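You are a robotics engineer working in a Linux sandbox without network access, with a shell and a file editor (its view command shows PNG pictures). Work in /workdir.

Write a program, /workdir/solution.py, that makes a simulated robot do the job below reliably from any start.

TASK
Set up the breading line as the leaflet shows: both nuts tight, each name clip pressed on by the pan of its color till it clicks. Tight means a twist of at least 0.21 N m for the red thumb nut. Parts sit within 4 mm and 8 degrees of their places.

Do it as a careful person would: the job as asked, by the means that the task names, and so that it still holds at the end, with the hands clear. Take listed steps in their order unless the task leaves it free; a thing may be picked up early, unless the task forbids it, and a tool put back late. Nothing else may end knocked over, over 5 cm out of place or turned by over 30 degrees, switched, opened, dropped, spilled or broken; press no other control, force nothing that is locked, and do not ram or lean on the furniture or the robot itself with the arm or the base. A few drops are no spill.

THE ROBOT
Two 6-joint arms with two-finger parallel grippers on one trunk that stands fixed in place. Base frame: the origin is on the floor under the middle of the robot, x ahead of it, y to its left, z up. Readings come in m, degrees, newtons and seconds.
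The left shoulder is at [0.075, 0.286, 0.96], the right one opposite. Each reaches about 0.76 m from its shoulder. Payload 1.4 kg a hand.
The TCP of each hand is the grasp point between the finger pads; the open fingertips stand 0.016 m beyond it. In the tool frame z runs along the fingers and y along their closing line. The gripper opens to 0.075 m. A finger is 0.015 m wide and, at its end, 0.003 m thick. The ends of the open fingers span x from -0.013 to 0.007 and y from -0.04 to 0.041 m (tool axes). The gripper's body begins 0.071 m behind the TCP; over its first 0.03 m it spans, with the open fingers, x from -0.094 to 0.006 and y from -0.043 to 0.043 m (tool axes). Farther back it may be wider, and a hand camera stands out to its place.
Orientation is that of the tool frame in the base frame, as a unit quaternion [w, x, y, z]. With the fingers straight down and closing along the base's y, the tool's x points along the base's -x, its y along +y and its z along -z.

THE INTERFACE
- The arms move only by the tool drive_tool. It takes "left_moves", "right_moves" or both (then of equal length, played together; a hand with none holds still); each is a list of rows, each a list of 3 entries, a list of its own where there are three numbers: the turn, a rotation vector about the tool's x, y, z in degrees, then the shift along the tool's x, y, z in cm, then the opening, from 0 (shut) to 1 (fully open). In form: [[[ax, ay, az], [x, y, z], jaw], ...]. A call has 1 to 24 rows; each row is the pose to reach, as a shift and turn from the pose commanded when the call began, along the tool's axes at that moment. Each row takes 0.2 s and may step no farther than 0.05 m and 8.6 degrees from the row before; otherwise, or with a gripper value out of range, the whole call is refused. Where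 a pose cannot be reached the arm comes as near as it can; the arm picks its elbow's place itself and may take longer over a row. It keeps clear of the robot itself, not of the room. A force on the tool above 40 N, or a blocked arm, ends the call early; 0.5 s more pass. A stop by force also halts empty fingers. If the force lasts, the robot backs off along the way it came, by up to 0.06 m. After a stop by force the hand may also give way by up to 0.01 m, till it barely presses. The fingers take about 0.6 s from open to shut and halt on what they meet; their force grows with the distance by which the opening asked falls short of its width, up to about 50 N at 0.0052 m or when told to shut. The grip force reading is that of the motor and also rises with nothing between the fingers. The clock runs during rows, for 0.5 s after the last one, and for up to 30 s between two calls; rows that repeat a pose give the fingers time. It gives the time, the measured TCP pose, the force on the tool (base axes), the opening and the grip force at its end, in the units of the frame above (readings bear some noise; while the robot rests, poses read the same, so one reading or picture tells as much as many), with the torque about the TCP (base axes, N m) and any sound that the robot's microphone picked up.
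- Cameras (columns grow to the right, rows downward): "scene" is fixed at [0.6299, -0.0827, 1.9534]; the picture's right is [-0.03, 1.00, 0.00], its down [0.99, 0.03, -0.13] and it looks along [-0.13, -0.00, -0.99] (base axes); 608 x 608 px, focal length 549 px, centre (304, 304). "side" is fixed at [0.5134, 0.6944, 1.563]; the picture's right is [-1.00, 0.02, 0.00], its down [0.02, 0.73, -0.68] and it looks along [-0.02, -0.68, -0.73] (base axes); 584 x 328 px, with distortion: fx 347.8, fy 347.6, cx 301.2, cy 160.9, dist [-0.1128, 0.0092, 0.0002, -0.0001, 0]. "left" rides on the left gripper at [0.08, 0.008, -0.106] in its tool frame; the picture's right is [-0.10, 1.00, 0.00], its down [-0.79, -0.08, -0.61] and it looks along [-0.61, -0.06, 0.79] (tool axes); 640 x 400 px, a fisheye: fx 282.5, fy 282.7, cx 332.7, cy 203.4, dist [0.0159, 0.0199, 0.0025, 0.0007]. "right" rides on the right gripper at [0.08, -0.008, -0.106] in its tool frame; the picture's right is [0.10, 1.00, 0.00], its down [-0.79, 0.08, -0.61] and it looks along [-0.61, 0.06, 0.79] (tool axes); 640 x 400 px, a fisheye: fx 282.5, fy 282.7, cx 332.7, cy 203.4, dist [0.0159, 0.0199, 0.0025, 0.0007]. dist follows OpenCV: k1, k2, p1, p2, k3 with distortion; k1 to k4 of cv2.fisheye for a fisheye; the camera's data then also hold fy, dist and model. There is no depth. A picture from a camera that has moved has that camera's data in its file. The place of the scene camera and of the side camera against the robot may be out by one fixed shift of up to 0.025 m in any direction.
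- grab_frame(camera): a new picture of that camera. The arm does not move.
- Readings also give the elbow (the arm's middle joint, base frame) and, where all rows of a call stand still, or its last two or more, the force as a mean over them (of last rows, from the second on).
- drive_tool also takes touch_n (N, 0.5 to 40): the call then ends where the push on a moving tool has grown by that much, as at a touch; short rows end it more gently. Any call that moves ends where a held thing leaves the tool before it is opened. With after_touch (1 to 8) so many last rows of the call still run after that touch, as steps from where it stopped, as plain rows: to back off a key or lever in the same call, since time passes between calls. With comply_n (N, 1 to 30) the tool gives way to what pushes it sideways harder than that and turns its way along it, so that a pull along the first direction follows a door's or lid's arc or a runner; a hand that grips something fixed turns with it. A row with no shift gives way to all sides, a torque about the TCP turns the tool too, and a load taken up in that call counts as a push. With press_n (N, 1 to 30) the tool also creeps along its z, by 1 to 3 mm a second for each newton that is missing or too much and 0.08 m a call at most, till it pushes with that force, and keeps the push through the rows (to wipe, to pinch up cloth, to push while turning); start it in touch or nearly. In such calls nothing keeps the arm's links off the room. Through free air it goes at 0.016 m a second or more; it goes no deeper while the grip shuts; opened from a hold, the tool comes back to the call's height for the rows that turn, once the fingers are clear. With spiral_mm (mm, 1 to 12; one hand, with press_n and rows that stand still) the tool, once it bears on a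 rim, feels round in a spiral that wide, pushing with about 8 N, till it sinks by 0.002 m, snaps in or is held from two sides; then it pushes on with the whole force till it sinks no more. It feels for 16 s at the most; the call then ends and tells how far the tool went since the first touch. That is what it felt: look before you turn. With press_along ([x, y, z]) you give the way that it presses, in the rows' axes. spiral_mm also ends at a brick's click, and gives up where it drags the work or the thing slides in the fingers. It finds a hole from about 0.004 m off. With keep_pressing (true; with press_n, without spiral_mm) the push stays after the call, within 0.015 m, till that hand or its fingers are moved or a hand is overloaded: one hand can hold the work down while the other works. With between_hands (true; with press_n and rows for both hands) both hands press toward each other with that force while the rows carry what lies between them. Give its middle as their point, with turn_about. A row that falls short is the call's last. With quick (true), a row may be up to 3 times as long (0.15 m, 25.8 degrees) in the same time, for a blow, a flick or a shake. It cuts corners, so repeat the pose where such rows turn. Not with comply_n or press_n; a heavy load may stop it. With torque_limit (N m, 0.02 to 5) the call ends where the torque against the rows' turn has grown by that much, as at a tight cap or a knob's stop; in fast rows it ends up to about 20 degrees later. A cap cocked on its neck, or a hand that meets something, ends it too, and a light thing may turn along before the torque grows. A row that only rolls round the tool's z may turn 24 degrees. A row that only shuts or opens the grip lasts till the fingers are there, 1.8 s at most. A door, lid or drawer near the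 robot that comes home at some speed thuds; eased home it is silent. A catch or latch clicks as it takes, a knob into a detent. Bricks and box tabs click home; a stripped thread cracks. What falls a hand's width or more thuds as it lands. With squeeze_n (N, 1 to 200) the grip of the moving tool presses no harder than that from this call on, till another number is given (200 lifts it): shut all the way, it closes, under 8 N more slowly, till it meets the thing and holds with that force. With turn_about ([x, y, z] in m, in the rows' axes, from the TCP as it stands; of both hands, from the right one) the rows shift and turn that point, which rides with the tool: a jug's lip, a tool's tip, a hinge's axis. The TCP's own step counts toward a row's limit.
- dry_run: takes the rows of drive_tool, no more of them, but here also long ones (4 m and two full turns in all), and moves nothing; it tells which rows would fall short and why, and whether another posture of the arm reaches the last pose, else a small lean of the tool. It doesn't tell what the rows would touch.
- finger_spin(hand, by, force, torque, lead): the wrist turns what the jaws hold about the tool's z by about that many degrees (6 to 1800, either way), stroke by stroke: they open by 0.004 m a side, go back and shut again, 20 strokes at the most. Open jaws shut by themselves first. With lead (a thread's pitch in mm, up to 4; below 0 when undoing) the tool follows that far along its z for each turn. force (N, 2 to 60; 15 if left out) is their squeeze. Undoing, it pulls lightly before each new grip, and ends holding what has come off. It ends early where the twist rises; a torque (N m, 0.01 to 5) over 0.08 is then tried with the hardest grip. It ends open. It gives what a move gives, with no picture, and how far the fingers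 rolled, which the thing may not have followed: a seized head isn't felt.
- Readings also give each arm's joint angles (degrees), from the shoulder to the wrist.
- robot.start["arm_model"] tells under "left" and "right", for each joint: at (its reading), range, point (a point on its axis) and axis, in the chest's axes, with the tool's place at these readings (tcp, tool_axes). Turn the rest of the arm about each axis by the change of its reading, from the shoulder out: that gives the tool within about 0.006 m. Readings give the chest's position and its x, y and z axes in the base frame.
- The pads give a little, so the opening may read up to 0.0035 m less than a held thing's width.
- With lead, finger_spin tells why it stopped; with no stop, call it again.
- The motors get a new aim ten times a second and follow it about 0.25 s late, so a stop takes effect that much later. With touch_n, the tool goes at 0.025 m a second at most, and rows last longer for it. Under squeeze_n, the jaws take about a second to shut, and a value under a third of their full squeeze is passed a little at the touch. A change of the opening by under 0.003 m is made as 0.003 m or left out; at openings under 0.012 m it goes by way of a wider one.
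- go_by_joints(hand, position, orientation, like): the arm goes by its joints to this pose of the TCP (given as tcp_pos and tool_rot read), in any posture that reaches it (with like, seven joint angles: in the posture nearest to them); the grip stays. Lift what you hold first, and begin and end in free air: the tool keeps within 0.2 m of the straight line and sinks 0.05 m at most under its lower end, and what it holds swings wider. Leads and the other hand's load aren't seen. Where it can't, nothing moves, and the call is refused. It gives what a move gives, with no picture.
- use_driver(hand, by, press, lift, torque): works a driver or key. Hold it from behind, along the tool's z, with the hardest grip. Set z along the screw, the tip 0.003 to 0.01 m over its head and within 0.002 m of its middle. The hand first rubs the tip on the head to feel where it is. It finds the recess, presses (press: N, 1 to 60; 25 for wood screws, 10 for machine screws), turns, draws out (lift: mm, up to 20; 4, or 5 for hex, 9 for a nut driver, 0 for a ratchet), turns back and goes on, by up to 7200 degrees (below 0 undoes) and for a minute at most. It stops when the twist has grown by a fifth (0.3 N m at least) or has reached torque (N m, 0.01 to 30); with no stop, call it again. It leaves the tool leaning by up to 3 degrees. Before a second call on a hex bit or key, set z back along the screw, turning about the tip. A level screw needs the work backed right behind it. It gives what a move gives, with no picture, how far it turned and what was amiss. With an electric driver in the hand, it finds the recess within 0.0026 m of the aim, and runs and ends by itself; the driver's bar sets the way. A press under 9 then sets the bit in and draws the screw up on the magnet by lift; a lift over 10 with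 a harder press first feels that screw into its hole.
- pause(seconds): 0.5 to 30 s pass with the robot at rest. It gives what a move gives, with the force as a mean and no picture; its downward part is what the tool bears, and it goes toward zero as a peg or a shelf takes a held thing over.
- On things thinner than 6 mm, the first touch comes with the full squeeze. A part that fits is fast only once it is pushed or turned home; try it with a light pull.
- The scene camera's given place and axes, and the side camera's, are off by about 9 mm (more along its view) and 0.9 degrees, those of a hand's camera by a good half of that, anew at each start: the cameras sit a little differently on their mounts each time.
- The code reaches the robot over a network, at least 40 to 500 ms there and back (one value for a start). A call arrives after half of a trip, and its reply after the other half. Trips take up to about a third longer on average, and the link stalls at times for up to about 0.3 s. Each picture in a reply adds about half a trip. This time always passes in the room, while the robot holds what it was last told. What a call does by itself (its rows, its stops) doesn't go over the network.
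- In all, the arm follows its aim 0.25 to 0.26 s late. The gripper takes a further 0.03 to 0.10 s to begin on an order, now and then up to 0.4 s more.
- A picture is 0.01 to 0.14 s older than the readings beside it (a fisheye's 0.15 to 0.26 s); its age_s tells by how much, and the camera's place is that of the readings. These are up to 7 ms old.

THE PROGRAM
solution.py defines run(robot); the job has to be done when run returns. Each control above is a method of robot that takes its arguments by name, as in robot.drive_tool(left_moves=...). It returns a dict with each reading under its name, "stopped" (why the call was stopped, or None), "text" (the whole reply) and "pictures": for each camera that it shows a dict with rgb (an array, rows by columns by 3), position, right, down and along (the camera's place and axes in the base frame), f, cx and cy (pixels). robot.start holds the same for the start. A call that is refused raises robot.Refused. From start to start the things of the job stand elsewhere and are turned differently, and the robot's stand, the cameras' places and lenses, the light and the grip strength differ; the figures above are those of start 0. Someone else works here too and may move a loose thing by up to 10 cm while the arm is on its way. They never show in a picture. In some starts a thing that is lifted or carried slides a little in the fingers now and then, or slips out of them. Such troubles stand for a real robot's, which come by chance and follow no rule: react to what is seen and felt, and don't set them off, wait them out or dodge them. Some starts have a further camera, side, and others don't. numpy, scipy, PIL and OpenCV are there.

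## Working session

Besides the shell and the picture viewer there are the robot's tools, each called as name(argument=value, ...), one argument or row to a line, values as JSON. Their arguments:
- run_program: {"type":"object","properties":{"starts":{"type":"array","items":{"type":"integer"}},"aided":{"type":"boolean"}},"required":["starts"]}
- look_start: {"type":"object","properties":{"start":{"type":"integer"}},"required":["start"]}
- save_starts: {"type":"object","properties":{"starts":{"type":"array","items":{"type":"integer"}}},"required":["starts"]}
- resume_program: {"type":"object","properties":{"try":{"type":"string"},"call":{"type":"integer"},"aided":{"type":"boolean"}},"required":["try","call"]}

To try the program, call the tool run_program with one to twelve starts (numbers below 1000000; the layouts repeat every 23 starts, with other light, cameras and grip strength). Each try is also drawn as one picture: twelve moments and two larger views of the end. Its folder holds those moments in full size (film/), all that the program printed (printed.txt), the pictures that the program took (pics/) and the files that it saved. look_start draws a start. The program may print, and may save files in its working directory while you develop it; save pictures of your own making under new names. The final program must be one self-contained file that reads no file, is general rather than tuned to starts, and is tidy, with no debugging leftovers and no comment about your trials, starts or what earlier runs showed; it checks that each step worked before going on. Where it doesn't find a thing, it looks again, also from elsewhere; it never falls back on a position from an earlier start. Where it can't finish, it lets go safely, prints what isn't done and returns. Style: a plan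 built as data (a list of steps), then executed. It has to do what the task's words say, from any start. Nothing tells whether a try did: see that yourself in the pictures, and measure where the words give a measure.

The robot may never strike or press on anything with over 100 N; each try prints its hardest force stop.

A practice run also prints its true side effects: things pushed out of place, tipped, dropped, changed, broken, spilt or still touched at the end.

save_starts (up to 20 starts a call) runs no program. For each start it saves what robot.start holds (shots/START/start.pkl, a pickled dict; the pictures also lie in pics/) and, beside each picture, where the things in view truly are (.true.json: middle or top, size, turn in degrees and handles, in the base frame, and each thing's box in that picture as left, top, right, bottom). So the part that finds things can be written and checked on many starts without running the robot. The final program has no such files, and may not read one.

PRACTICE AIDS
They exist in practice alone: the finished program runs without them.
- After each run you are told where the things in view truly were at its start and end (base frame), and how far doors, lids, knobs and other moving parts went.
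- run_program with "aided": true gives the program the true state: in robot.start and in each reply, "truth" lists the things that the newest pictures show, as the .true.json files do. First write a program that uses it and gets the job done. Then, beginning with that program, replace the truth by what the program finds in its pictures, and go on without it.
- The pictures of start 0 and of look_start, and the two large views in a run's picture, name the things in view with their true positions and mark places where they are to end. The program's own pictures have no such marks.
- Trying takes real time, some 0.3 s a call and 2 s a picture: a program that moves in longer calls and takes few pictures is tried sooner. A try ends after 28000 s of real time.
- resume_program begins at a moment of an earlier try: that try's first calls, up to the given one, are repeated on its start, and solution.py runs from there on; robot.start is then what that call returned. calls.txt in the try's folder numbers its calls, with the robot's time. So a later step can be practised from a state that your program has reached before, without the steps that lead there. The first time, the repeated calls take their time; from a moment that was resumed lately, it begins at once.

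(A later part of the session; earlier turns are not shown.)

View /workdir/v/a.png

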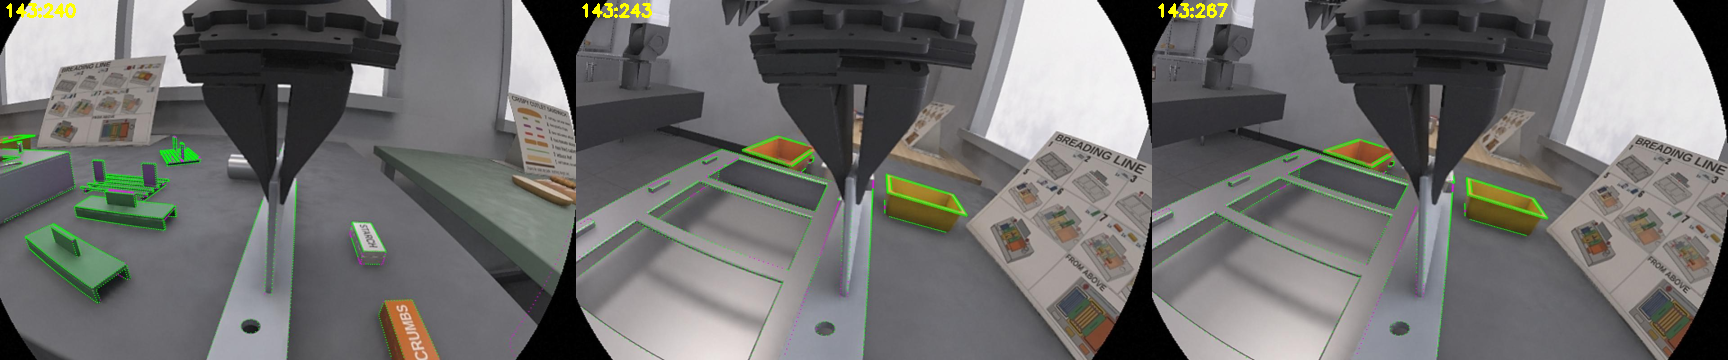

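```bash
cd /workdir; wc -l src/*.py; cat src/m_plan.py
```

```text
    91 src/a_geo.py
    98 src/b_shapes.py
    54 src/c_kin.py
   226 src/d_view.py
    49 src/e_gripper.py
   246 src/f_arm.py
   134 src/g_parts.py
   124 src/h_find.py
   185 src/i_world.py
    54 src/j_terrain.py
    78 src/j_u_lost.py
   258 src/k_choose.py
   330 src/l_handle.py
   271 src/m_plan.py
  2198 total
# ---------------------------------------------------------------- the plan

class Seat:
    """Where one of some alike parts belongs, in mm from the frame's foot.
    entry: how far over its place the part meets its seat. releases: how far over it the part may be let go.
    play: how far aside it still goes in. doubt: how well pictures show it there, along the frame's axes.
    leans: by how many degrees it may be tipped as it goes on.
    thread: how far over its place it comes to rest before it is screwed down."""

    def __init__(self, names, place, entry, releases, play=3, doubt=(3, 3, 10), leans=(0,), room=RELEASE_ROOM, thread=0):
        self.names, self.pose, self.entry, self.thread = names, pose(np.multiply(place, MM)), entry * MM, thread * MM
        self.kind, self.room = next(kind for name, kind, _ in PARTS if name in names), room
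        self.play, self.doubt, self.snug = play * MM, np.multiply(doubt, MM), play < 3
        self.drifts = self.kind in (SIFTER, DRAINER, BRIDGE)
        self.settling = spread(2, 2, 1.5, 2.5) if self.snug or self.kind is CUP else spread(2, 0.1, 0.2, 2.5)
        self.tolerance = spread(*((0.9, 1.5) if self.snug else (1.5, 2.5)), 2, 0.6 if self.kind is GUARD else 1.5)
        ways = [(raised(self.pose, height * MM) @ pose(rotation=rot_x(lean)), (lean / 7) ** 2 + (height - releases[0]) / 5)
                for height in releases for lean in leans]
        self.goals, self.prices = map(np.array, zip(*ways))
        self.steepness = (np.maximum(self.kind.pitches - 28 - max(leans) / 2.5, 0) / 6) ** 2


def wake(world):
    """Has each arm learn where its camera and its hand truly are, and finds the parts."""
    for arm in world.arms:
        side = SIDE[arm.hand]
        arm.resync()
        arm.swing(arm.joints_for(hand_pose((0.45, 0.32 * side, 1.12), -5 * side, 72))[0])
        arm.mount, _ = arm.find_mount()
        arm.swing(PARKED)
    world.survey()
    for arm in world.arms:
        side = SIDE[arm.hand]
        for x, y, z, heading, pitch in ((0.38, 0.3, 0.99, 0, 0), (0.42, 0.1, 0.96, -80, 10)):
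            arm.swing(arm.joints_for(hand_pose((x, y * side, z), heading * side, pitch))[0])
            world.look(arm, world.frame)
        arm.swing(PARKED)
    return True


def look_down_on(world, point, height, target):
    """Takes the handier camera to a height over a point, and looks for a part."""
    views = np.array([hand_pose(point + (ahead, 0, height), heading, pitch) for pitch in (0, 10, 20, 35)
                      for ahead in (-0.05, -0.08, -0.02, -0.12) for heading in (0, -20, 20)])
    costs = np.array([reach_cost(arm, views) for arm in world.arms]) + np.arange(len(views)) / 4
    way = best_way(world, costs[..., None])
    park(world, [arm for arm in world.arms if arm is not way.arm])
    way.arm.jaw = FULL_OPENING
    travel(world, way.arm, views[way.grasp])
    return world.look(way.arm, target)


def check_guard(world):
    """Looks at the guard from close above, to tell which way it faces and where along its length it lies."""
    guard = world.parts["guard"]
    fit = look_down_on(world, guard.pose[:3, 3], 0.17, guard)
    fit.blank_others(guard)
    starts = [at @ pose(EX * shift * MM) for at in (guard.pose, GUARD.turned_round(guard.pose)) for shift in range(-60, 61, 15)]
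    guard.adopt(max((guard.refitted(fit, start) for start in starts), key=lambda trial: trial.matched))
    guard.confirm(in_view=True)
    return True


def hunt(world, part):
    """Looks for a lost part from ever more sides, till a new picture bears out the pose that was found for it."""
    scene = world.scene_fit()
    clues = [Clues(scene, part)]
    likely = Chart(scene.view, scene.camera).candidates(part.kind, part.colour, TABLE, world.things(part))
    places = [(part.lost_at[:3, 3], width) for width in (0.02, 0.035, 0.06) * 4] + [(at[:3, 3], 0.015) for at, _ in likely]
    for aside in (0, 0.08, -0.08, 0.04, -0.04):
        fit = look_down_on(world, np.r_[part.pose[:2, 3] + (0, aside), TABLE], 0.22, world.frame)
        clues.append(Clues(fit, part))
        trial = part.refitted(fit, part.pose)
        if part.askew or trial.seen <= IN_VIEW or trial.agreement < WELL_SEEN:
            part.lay(likeliest_pose(world.terrain(part), part, clues, places))
            if trial.missing or not part.kind.alike(part.pose, trial.pose):
                continue
        part.lay(trial.pose)
        part.lost_at = None
        return
    raise Trouble(f"the {part.name} is nowhere to be seen")


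def put_back(world, arm):
    """Stands the part in hand at its refuge, or else on a free spot nearby."""
    part = arm.load
    spots, _, costs = free_spots(world, part, None)
    costs += np.minimum(reach_cost(arm, spots[:, None] @ part.kind.turns @ inverse(part.in_hand)).min(1), 100)
    best = costs.argsort()[:30]
    set_down(world, arm, np.vstack([[part.refuge], spots[best]]), np.r_[0, costs[best]])


def withdraw(world):
    """Puts down what is held and takes the hands away. What has left the fingers counts as lost."""
    for arm in world.arms:
        if arm.load and arm.opening > 0.001:
            try:
                put_back(world, arm)
            except Trouble as trouble:
                print(trouble)
        arm.bias, arm.band = DROOP, FRICTION
        if part := arm.load:
            arm.load = part.holder = part.carrier = None
            part.pose = part.lost_at = arm.tool @ part.in_hand
        if np.abs(arm.joints - PARKED).max() > 10:
            arm.relax()
            if arm.opening > 0.001:
                arm.grip(max(arm.jaw, arm.opening + 0.008))
            rise(world, arm, 0.02)
    park(world, world.arms)


def recover(world):
    """Takes the hands away, finds everything anew, and stands up what has fallen."""
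    withdraw(world)
    for part in world.parts.values():
        if part.askew or part.lost_at is not None:
            part.lost_at = part.pose if part.lost_at is None else part.lost_at
            part.lay(flat_pose(*part.pose[:2, 3], yaw_of(part.pose)))
            part.carrier = None
    world.survey_again()
    for part in world.parts.values():
        if part.lost_at is not None:
            hunt(world, part)
            if part.askew and not set_aside(world, part):
                raise Trouble(f"the {part.name} lies where it cannot be taken")
            park(world, world.arms)


def move(world, part, way, seat=None):
    """Takes a part to its seat, or to the way's spot. A grasp that has gone wrong is less liked from then on."""
    part.refuge = way.spot if part.askew else part.pose
    try:
        pick(world, part, way)
        if way.spot is None:
            insert(world, way.arm, seat)
        else:
            set_down(world, way.arm, way.spot[None], np.zeros(1))
            part.moves += 1
    except Trouble:
        part.mishaps[way.arm.hand] += part.kind.kinship(way.grasp)
        raise


def set_aside(world, part, tow=None):
    """Stands a part on a free spot, out of the way of a tow if there is one. Tells whether it could."""
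    frame = tow.frames[-1] if tow else world.frame.pose
    seats = [seat_costs(world, seat, frame) for seat in SEATS if part.name in seat.names]
    way = way_by_spot(world, part, pick_costs(world, part), np.min(seats, 0), tow)
    if np.isfinite(way.cost):
        move(world, part, way)
    return np.isfinite(way.cost)


def bring_frame(world):
    """Takes one step toward having the frame within easy reach. Tells whether it is there."""
    fixed = []
    while tow := choose_tow(world, fixed):
        if not tow.blockers:
            tow_frame(world, tow)
            return False
        stuck = next((part for part in tow.blockers if not set_aside(world, part, tow)), None)
        if not stuck:
            return False
        fixed.append(stuck)
    return True


def sits(world, part, within=0.004):
    miss = misfit(world, part, part.seat)
    miss[2] -= 0 if part.tight else np.clip(miss[2], 0, part.seat.thread)
    return not part.missing and length(miss[:2]) < within and abs(miss[2]) < 0.004 and length(miss[3:]) < 6 * DEG


def fit_parts(world, seats):
    """Takes one step toward having a part on each of the seats. Tells whether they all have one."""
    empty = [seat for seat in seats if not any(part.seat is seat for part in world.parts.values())]
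    if any(seat.kind is GUARD for seat in empty):
        check_guard(world)
    options = [(way_to_seat(world, world.parts[name], seat), world.parts[name], seat)
               for seat in empty for name in seat.names if not world.parts[name].seat]
    if not options:
        return True
    way, part, seat = min(options, key=lambda option: option[0].cost + hindrance(world, option[2], empty))
    if not np.isfinite(way.cost):
        raise Trouble(f"the {part.name} cannot be reached")
    move(world, part, way, seat)
    if part.seat and (not sits(world, part, 0.009 if seat.drifts else 0.004) or part.kind is CLIP and not clicked(way.arm)):
        part.seat = None
        raise Trouble(f"the {part.name} does not sit right")
    if part.seat and seat.drifts and not sits(world, part, min(2.6 + 0.3 * part.touch_ups, 4) * MM):
        part.seat, part.touch_ups = None, part.touch_ups + 1
        part.mishaps[way.arm.hand] += part.kind.kinship(way.grasp) / 3
    return False


def tighten_nuts(world):
    """Takes one step toward having both nuts tight. Tells whether they are."""
    slack = [part for part in world.seated() if part.kind is NUT and not part.tight]
    if slack:
        screw_down(world, slack[0])
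    return not slack


def inspect(world):
    """Looks over the line from above, and takes the hands away. A part that has left its seat is fitted anew."""
    doubtful = [part for part in world.seated() if part.kind not in (GUARD, NUT)]
    for x in (-0.09, 0.13, 0.02):
        if doubtful:
            look_down_on(world, apply(world.frame.pose, (x, 0, 0)), 0.17, world.frame)
            doubtful = [part for part in doubtful if part.seen < IN_VIEW or not sits(world, part)]
    for part in doubtful:
        part.seat = part.seat if part.seen < IN_VIEW else None
    park(world, world.arms)
    return all(part.seat for part in doubtful)


NUTS, BRIDGES = ("nut 1", "nut 2"), ("bridge 1", "bridge 2")
PREPARATION = [
    ("find the parts", wake),
    ("see which way the splash guard faces", check_guard),
    ("bring the frame within reach", bring_frame),
]
PLAN = PREPARATION + [
    ("set the splash guard on its studs", fit_parts,
     [Seat(["guard"], (0, STUD_Y, DECK), 18, [8], 2, (4, 1.5, 4), range(-24, 25, 4), 0.018)]),
    ("set the thumb nuts on the studs", fit_parts,
     [Seat(NUTS, (x, STUD_Y, 64), 12, [6], 1.3, (1, 1, 0.7), thread=7) for x in (-STUD_X, STUD_X)]),
    ("tighten the thumb nuts", tighten_nuts),
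    ("hang the pans in the frame", fit_parts,
     [Seat([name], (x, 0, 11), 47, [11, 17, 23]) for name, x in zip(("white pan", "yellow pan", "orange pan"), WINDOWS)]),
    ("lay the grids in their pans", fit_parts,
     [Seat([name], (x, 0, 15), 45, [1, 8, 15, 22]) for name, x in zip(("sifting grid", "draining grid"), WINDOWS)]),
    ("set the drip bridges over the joints", fit_parts,
     [Seat(BRIDGES, (x, 0, 50), 10, [1]) for x in (-52.5, 52.5)]),
    ("press the name clips on", fit_parts,
     [Seat([name], (x, RIB_Y, DECK), 5.5, [1], 1.3, (1.2, 1.2, 1))
      for name, x in zip(("starch clip", "egg clip", "crumbs clip"), WINDOWS)]),
    ("stand the fork cup in its hole", fit_parts, [Seat(["cup"], (*CUP_HOLE, FLOOR), 53, [2, 12, 22])]),
    ("check the whole line", inspect),
]
SEATS = tuple(seat for _, _, *lists in PLAN for seats in lists for seat in seats)


def carry_out(world, number):
    """Repeats a step of the plan till it reports its end, and recovers from troubles on the way.
    An earlier step of the assembly that has come undone goes first."""
    troubles = 0
    for _ in range(40):
        try:
            if troubles > 7:
                withdraw(world)
                break
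            if world.troubled:
                recover(world)
            world.troubled = False
            if all(step(world, *arguments) for _, step, *arguments in PLAN[min(number, len(PREPARATION)):number + 1]):
                return True
        except (Trouble, world.robot.Refused) as trouble:
            print(f"Trouble in '{PLAN[number][0]}': {trouble}")
            troubles, world.troubled = troubles + 1, True
    return False


def run(robot):
    world = World(robot)
    for number in range(len(PLAN)):
        if not carry_out(world, number):
            print("Not done:", "; ".join(title for title, *_ in PLAN[number:]))
            return
    print("The breading line is set up.")
```

```bash
cd /workdir; cat src/l_handle.py
```

```text
# ---------------------------------------------------------------- carrying parts

ROUGH, HOVER = spread(3, 3, 3, 3), 0.004
OFFSETS = np.vstack(np.mgrid[-10:10.1:0.5, -10:10.1:0.5].T) * MM


def cloud_of(arm):
    """The cloud of the hand with what it holds."""
    points, levels = hand_cloud(round(max(arm.opening, arm.jaw) / MM))
    if arm.load:
        held = apply(arm.load.in_hand, arm.load.shape.points[::2])
        points, levels = np.vstack([points, held]), np.r_[levels, np.zeros(len(held), int)]
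    return points, levels


def height_to_clear(world, arm, tool, extra=5):
    """How far the hand has to be over a pose to be clear of everything there."""
    return max(0.0, -world.terrain().headroom(tool, cloud_of(arm), extra))


def rise(world, arm, more=0.005):
    """Lifts the hand gently out of what stands around it."""
    arm.line(raised(arm.tool, height_to_clear(world, arm, arm.tool) + more), STEADY)


def travel(world, arm, goal):
    """Goes to a true pose by the lowest way that is clear."""
    terrain, cloud, start = world.terrain(), cloud_of(arm), arm.tool
    for level in min(start[2, 3], goal[2, 3]) + np.arange(0, 0.25, 0.015):
        up, down = (arm.straight(end, raised(end, max(level - end[2, 3], 0))) for end in (start, goal))
        across = np.linspace(up[-1], down[-1], int(np.abs(up[-1] - down[-1]).max() / 1.5) + 2)
        if terrain.headroom(np.array([arm.tool_at(joints) for joints in across]), cloud, 4).min() > 0.012:
            break
    arm.follow(np.vstack([up[1:], down[::-1]]), BRISK)


def park(world, arms):
    for arm in arms:
        if np.abs(arm.joints - PARKED).max() > 10:
            travel(world, arm, arm.tool_at(PARKED))


def hover_over(world, arm, part, grasp, opening):
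    """Brings the open fingers to just over a part, guided by the hand's camera."""
    park(world, [other for other in world.arms if other is not arm])
    arm.jaw = min(opening, FULL_OPENING)
    height = height_to_clear(world, arm, part.pose @ grasp)
    travel(world, arm, raised(part.pose @ grasp, height + 0.022))
    world.look(arm, part)
    part.confirm(in_view=True)
    arm.settle(raised(part.pose @ grasp, height + 0.006), SNUG * 1.5)
    world.look(arm)
    part.confirm()
    arm.settle(raised(part.pose @ grasp, height + 0.006), SNUG * (2, 2, 3, 2, 2, 2))


def reach_for(world, arm, part, grasp, opening):
    """Brings the open fingers round a part; one that lies askew is neared along its own upright."""
    before = raised(grasp, 0.022 * part.askew)
    hover_over(world, arm, part, before, opening)
    if part.askew:
        arm.settle(part.pose @ before, SNUG * 1.5)
        world.look(arm)
        arm.settle(part.pose @ before, SNUG * 1.5)
    arm.settle(part.pose @ grasp, SNUG * 1.5)
    world.look(arm)
    part.confirm()
    arm.settle(part.pose @ grasp, SNUG * 1.2)
    if arm.tool[2, 3] > (part.pose @ grasp)[2, 3] + 0.005:
        raise Trouble(f"the fingers do not get round the {part.name}")


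def shut_on(arm, part, width, squeeze=None):
    """Shuts the fingers, and makes sure that they hold something of the right width."""
    arm.grip(0, squeeze_n=squeeze or part.kind.squeeze)
    if not max(width - 0.005, 0.001) < arm.opening < width + 0.004:
        raise Trouble(f"the fingers did not close on the {part.name}")


def pick(world, part, way):
    kind, arm = part.kind, way.arm
    reach_for(world, arm, part, kind.approaches[way.grasp, way.twist], kind.widths[way.grasp] + finger_room(TWISTS[way.twist]))
    shut_on(arm, part, kind.widths[way.grasp])
    arm.load, arm.empty_bias = part, arm.bias
    part.holder, part.carrier, part.seat, part.askew = arm, "camera", None, False
    # Shut fingers centre the part and square it up; along the pads it stays as it was seen.
    off = gap(inverse(part.pose @ kind.approaches[way.grasp, way.twist]) @ arm.tool, np.eye(4))
    part.in_hand = inverse(kind.grasps[way.grasp] @ nudge(np.eye(4), off * (1, 0, 1, 0, 1, 0)))
    part.pose = arm.tool @ part.in_hand
    part.loosen(2 if way.twist else 0.6, 2)
    arm.settle(raised(arm.tool, 0.015), ROUGH * 1.5, tries=3)
    world.look(arm, part)
    part.confirm()


def best_goal(world, arm, goals, prices, room):
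    """Of some poses for the part in hand, in any of its turns, the one that suits the arm best."""
    part = arm.load
    goals = goals[:, None] @ part.kind.turns
    tools, terrain = goals @ inverse(part.in_hand), world.terrain()
    costs = np.minimum(reach_cost(arm, tools), 100) + prices[:, None]
    costs += np.minimum(clearance_cost(terrain, tools, arm.opening + room), 8)
    costs -= np.minimum(terrain.headroom(tools, hand_cloud(round((arm.opening + room) / MM))), 0) / MM
    best = np.unravel_index(costs.argmin(), costs.shape)
    if costs[best] > 50:
        raise Trouble(f"the {part.name} cannot be put down the way it is held")
    return goals[best]


def carry_over(world, arm, goal):
    """Brings the part in hand to safely over a pose, and looks."""
    part, tool = arm.load, goal @ inverse(arm.load.in_hand)
    travel(world, arm, raised(tool, max(HOVER, height_to_clear(world, arm, tool)) + 0.015))
    part.cov[:6, :6] += np.diag((3 * SLIPPING) ** 2)
    world.look(arm, part)


def close_in(world, arm, goal, tolerance):
    """Brings the part in hand to where a short dip ends at goal(), a pose that follows from what each picture shows."""
    def tool(over):
        return pose(arm.slope() * over) @ goal() @ inverse(arm.load.in_hand)

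    for over in (2 * HOVER, HOVER, HOVER, HOVER):
        arm.settle(tool(over), tolerance * (1.5 if over > HOVER else 1), tries=4)
        world.look(arm)
        if length(arm.scale(tolerance * (1, 1, 2, 1, 1, 1)) @ gap(tool(HOVER), arm.tool)) < 1.2:
            break


def let_go(world, arm, room, resting):
    """Opens the fingers, lifts them clear, and looks for the part near where it should come to rest."""
    part = arm.load
    arm.relax()
    arm.grip(max(arm.opening + room + 0.002, 0.013))
    arm.load, arm.bias, part.holder, part.pose = None, arm.empty_bias, None, resting
    part.carrier = "frame" if resting[2, 3] > TABLE + 0.003 else None
    part.doubt(part.seat.settling if part.seat else SURVEYED)
    rise(world, arm, 0.01)
    world.look(arm, part)


def set_down(world, arm, spots, prices):
    """Stands the part in hand on the table or the frame's deck, at the best of some spots."""
    part, spot = arm.load, best_goal(world, arm, spots, prices, RELEASE_ROOM)
    carry_over(world, arm, raised(spot, 0.003))
    close_in(world, arm, lambda: raised(spot, 0.003), ROUGH)
    arm.bear(arm.straight(arm.tool, spot @ inverse(part.in_hand))[1:])
    at = arm.tool @ part.in_hand
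    let_go(world, arm, RELEASE_ROOM, flat_pose(*at[:2, 3], yaw_of(at), spot[2, 3]))
    part.confirm()


def misfit(world, part, seat):
    """How far a part is from its seat: a shift and a turn in the frame's axes."""
    at = inverse(world.frame.pose) @ (part.holder.tool @ part.in_hand if part.holder else part.pose)
    miss = min((gap(at, seat.pose @ way) for way in part.kind.turns), key=lambda miss: length(miss[3:]))
    return miss * (1, 1, 1, 1, 1, part.kind.period > 0)


def held_fast(world, arm, seat):
    """Whether the part in hand stays on its seat when it is pushed to either side."""
    joints, places = arm.joints, []
    for side in (-1, 1):
        arm.lean(joints, 3.5 * side * arm.tool[:3, 1] - 2.5 * EZ, 4)
        world.look(arm)
        places.append(misfit(world, arm.load, seat)[:2])
    arm.lean(joints, -2.5 * EZ, 3)
    return length(places[1] - places[0]) < 3 * MM and length(places[0]) < 7 * MM


def lower_onto(arm, tool, rim, snug):
    """Lets the hand down past a rim at some height over a pose, and on to that pose.
    Into a snug seat it goes under a light push, for as long as it sinks."""
    arm.dip(arm.tool[2, 3] - tool[2, 3] - rim + 0.005)
    before = np.inf
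    while snug and 0.5 * MM < (height := arm.tool[2, 3] - tool[2, 3]) < before - 0.7 * MM:
        arm.dip(0.002, push=1.5)
        before = height
    if not snug:
        arm.bear(arm.straight(arm.tool, tool)[1:])


def next_offset(world, arm, seat, misses):
    """Where the part in hand most likely seems to be when it truly is over its seat, given the offsets and heights
    at which it has met the rim. Pictures tell least about its distance, and that shows in the rim's height."""
    sight = unit(arm.load.pose[:3, 3] - (arm.tool @ arm.mount)[:3, 3]) @ world.frame.pose[:3, :3]
    cov = np.outer(sight, sight) * (3 * MM) ** 2 + np.diag(seat.doubt ** 2)
    errors = np.c_[OFFSETS, np.full(len(OFFSETS), misses[-1][2] - seat.entry - 0.7 * MM)]
    chances = 1 / (4 + (errors @ inverse(cov) * errors).sum(1)) ** 3
    for miss in misses:
        chances *= 1 - 0.85 * np.exp(-(length(OFFSETS - miss[:2]) / seat.play) ** 2)
    return OFFSETS[chances.argmax()]


def clicked(arm):
    """Whether a catch was heard to take, and not to let go again since."""
    return max(arm.heard.rfind("snap"), arm.heard.rfind("click")) > arm.heard.rfind("pop")


def press_home(arm):
    """Pushes the clip in hand down ever harder. Tells whether it has clicked."""
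    joints = arm.joints
    for push in (6, 10, 14, 18, 22, 26, 29, 32):
        arm.lean(joints, -push * EZ, 5)
        if home := clicked(arm):
            break
    arm.lean(joints, -2 * EZ, 9)
    return home


def centre(world, arm, goal):
    """Corrects the sideways drift of a part that has been lowered into a seat with play, just over goal()."""
    for _ in range(3):
        miss = gap(goal(), arm.tool @ arm.load.in_hand)
        if length(miss[:2]) < 1.3 * MM and miss[2] > -0.004:
            break
        arm.settle(raised(goal(), 0.001) @ inverse(arm.load.in_hand), spread(1, 3, 3, 2), tries=4)
        world.look(arm)


def insert(world, arm, seat):
    """Puts the part in hand on its seat and lets it go. Where it meets the rim, it is lifted and tried a little aside."""
    part, frame = arm.load, world.frame
    local = inverse(frame.pose) @ best_goal(world, arm, frame.pose @ seat.goals, seat.prices, seat.room)
    release, rim, offset, misses = (local - seat.pose)[2, 3], seat.entry, np.zeros(2), []

    def goal(height):
        return frame.pose @ pose((*offset, height - release)) @ local

    carry_over(world, arm, goal(rim))
    for _ in range(9):
        part.confirm()
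        close_in(world, arm, lambda: goal(rim), seat.tolerance)
        part.confirm()
        frame.confirm()
        arm.heard = ""
        lower_onto(arm, goal(release) @ inverse(part.in_hand), rim - release, seat.snug)
        world.look(arm)
        miss = misfit(world, part, seat)[:3]
        sunk = miss[2] < (release + 0.005 if seat.entry - release > 0.008 else rim - 1.7 * MM) and length(miss[:2]) < 0.008
        if sunk and (part.kind is not NUT or held_fast(world, arm, seat)) and (part.kind is not CLIP or press_home(arm)):
            if not seat.snug:
                offset = np.zeros(2)
                centre(world, arm, lambda: goal(release))
            turned = min(part.kind.turns, key=lambda way: length(gap(local, seat.pose @ way)[3:]))
            part.seat = seat
            return let_go(world, arm, seat.room, raised(frame.pose @ seat.pose @ turned, seat.thread))
        misses.append((*offset, miss[2]))
        rim = np.clip(np.max(misses, 0)[2], seat.entry - 0.001, seat.entry + 0.005)
        offset = next_offset(world, arm, seat, misses)
        arm.relax()
        arm.line(raised(arm.tool, max(rim + 0.005 - miss[2], 0.005)))
    raise Trouble(f"the {part.name} does not go onto its seat")


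# ---------------------------------------------------------------- the frame and the nuts

THREAD_PITCH, TIGHT_TWIST = 1.2 * MM, 0.22


def tow_frame(world, tow):
    """Pinches a web of the frame's deck and draws the frame along, with no more force than it takes."""
    arm, frame = tow.arm, world.frame
    reach_for(world, arm, frame, FRAME.grasps[tow.grasp], FRAME.widths[tow.grasp] + FINGER_ROOM)
    shut_on(arm, frame, FRAME.widths[tow.grasp])
    start, held = arm.tool, inverse(frame.pose) @ arm.tool
    point = (held @ inverse(PINCH))[:3, 3]
    way, total = unit(tow.shift), length(tow.shift)
    first, pull, trim, done = frame.pose, 8.0, np.zeros(6), 0.0
    while done < total - 0.004 and pull < 34:
        here, aim = (arm.joints_for(towed(first, point, way * far)[-1] @ held)[0] for far in (done, min(done + 0.012, total)))
        trim += 0.6 * (here - arm.joints)
        arm.lean(aim + trim, pull * way, 4)
        moved = (arm.tool @ inverse(PINCH) - start @ inverse(PINCH))[:3, 3] @ way - done
        done += moved
        pull += np.clip((0.009 - moved) / 0.005, -2, 1.5)
        world.move_frame(towed(first, point, way * done)[-1])
    arm.relax(9)
    arm.grip(FRAME.widths[tow.grasp] + FINGER_ROOM)
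    for part in world.parts.values():
        if part is frame or part.carrier:
            part.doubt(spread(5, 0.2, 0.1, 4) if part is frame else SURVEYED)
    rise(world, arm, 0.04)
    world.look(arm, frame)
    frame.confirm()


def screw_down(world, nut):
    """Gives a nut some strokes down its stud. At the bottom the grip hardens till it meets enough twist."""
    tools = world.frame.pose @ nut.seat.pose @ STROKES
    costs, firsts, spans = stroke_costs(tool_costs(world.arms, world.terrain(nut), tools, STROKE_OPENING))
    for hand, pitch in nut.slips:
        costs[hand, pitch] += MISHAP_COST
    if costs.min() > 100 or len(nut.twists) > 150:
        raise Trouble(f"the {nut.name} cannot be turned tight")
    hand, pitch, first, span = np.unravel_index(costs.argmin(), costs.shape)
    arm, stroke = world.arms[hand], STROKES[pitch, firsts[first]:firsts[first] + spans[span] + 1][::-1]

    def set_height(height):
        nut.pose = raised(world.frame.pose @ nut.seat.pose, np.clip(height, 0, nut.seat.thread))
        nut.doubt(spread(0.3, 0.7, 0.2, 0))
        return misfit(world, nut, nut.seat)[2]

    set_height(misfit(world, nut, nut.seat)[2])
    nut.slips.append((hand, pitch))
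    back = stroke[len(stroke) // 2::-1]
    reach_for(world, arm, nut, back[0], STROKE_OPENING)
    height = set_height(misfit(world, nut, nut.seat)[2])
    for _ in range(16):
        if nut.stalls and len(stroke) > 9:
            stroke, back = stroke[1:-1], back[:-1]
        arm.follow(arm.joints_for(nut.pose @ back)[0][1:], STEADY)
        shut_on(arm, nut, NUT.widths[0], min(25 + 8 * nut.stalls, 200))
        arm.bear(arm.joints_for(nut.pose @ stroke)[0][1:], -EZ * (height > 0.0055), STEADY)
        nut.twists.append(arm.reply[arm.hand + "_torque"][2])
        arm.jaw = STROKE_OPENING
        arm.relax()
        if height < 2.5 * MM:
            twists = np.array(nut.twists[-2:]) - np.median(nut.twists[:12])
            nut.stalls += twists[-1] > TIGHT_TWIST / 2
            nut.tight = twists.min() > (2 if nut.stalls < 6 else 1) * TIGHT_TWIST
        if nut.tight:
            break
        height, back = set_height(height - THREAD_PITCH * spans[span] * 6 / 360), stroke[::-1]
    nut.slips.pop()
    nut.doubt(spread(0.3, 1, 0.2, 0))
    rise(world, arm)
    world.look(arm, nut)
```

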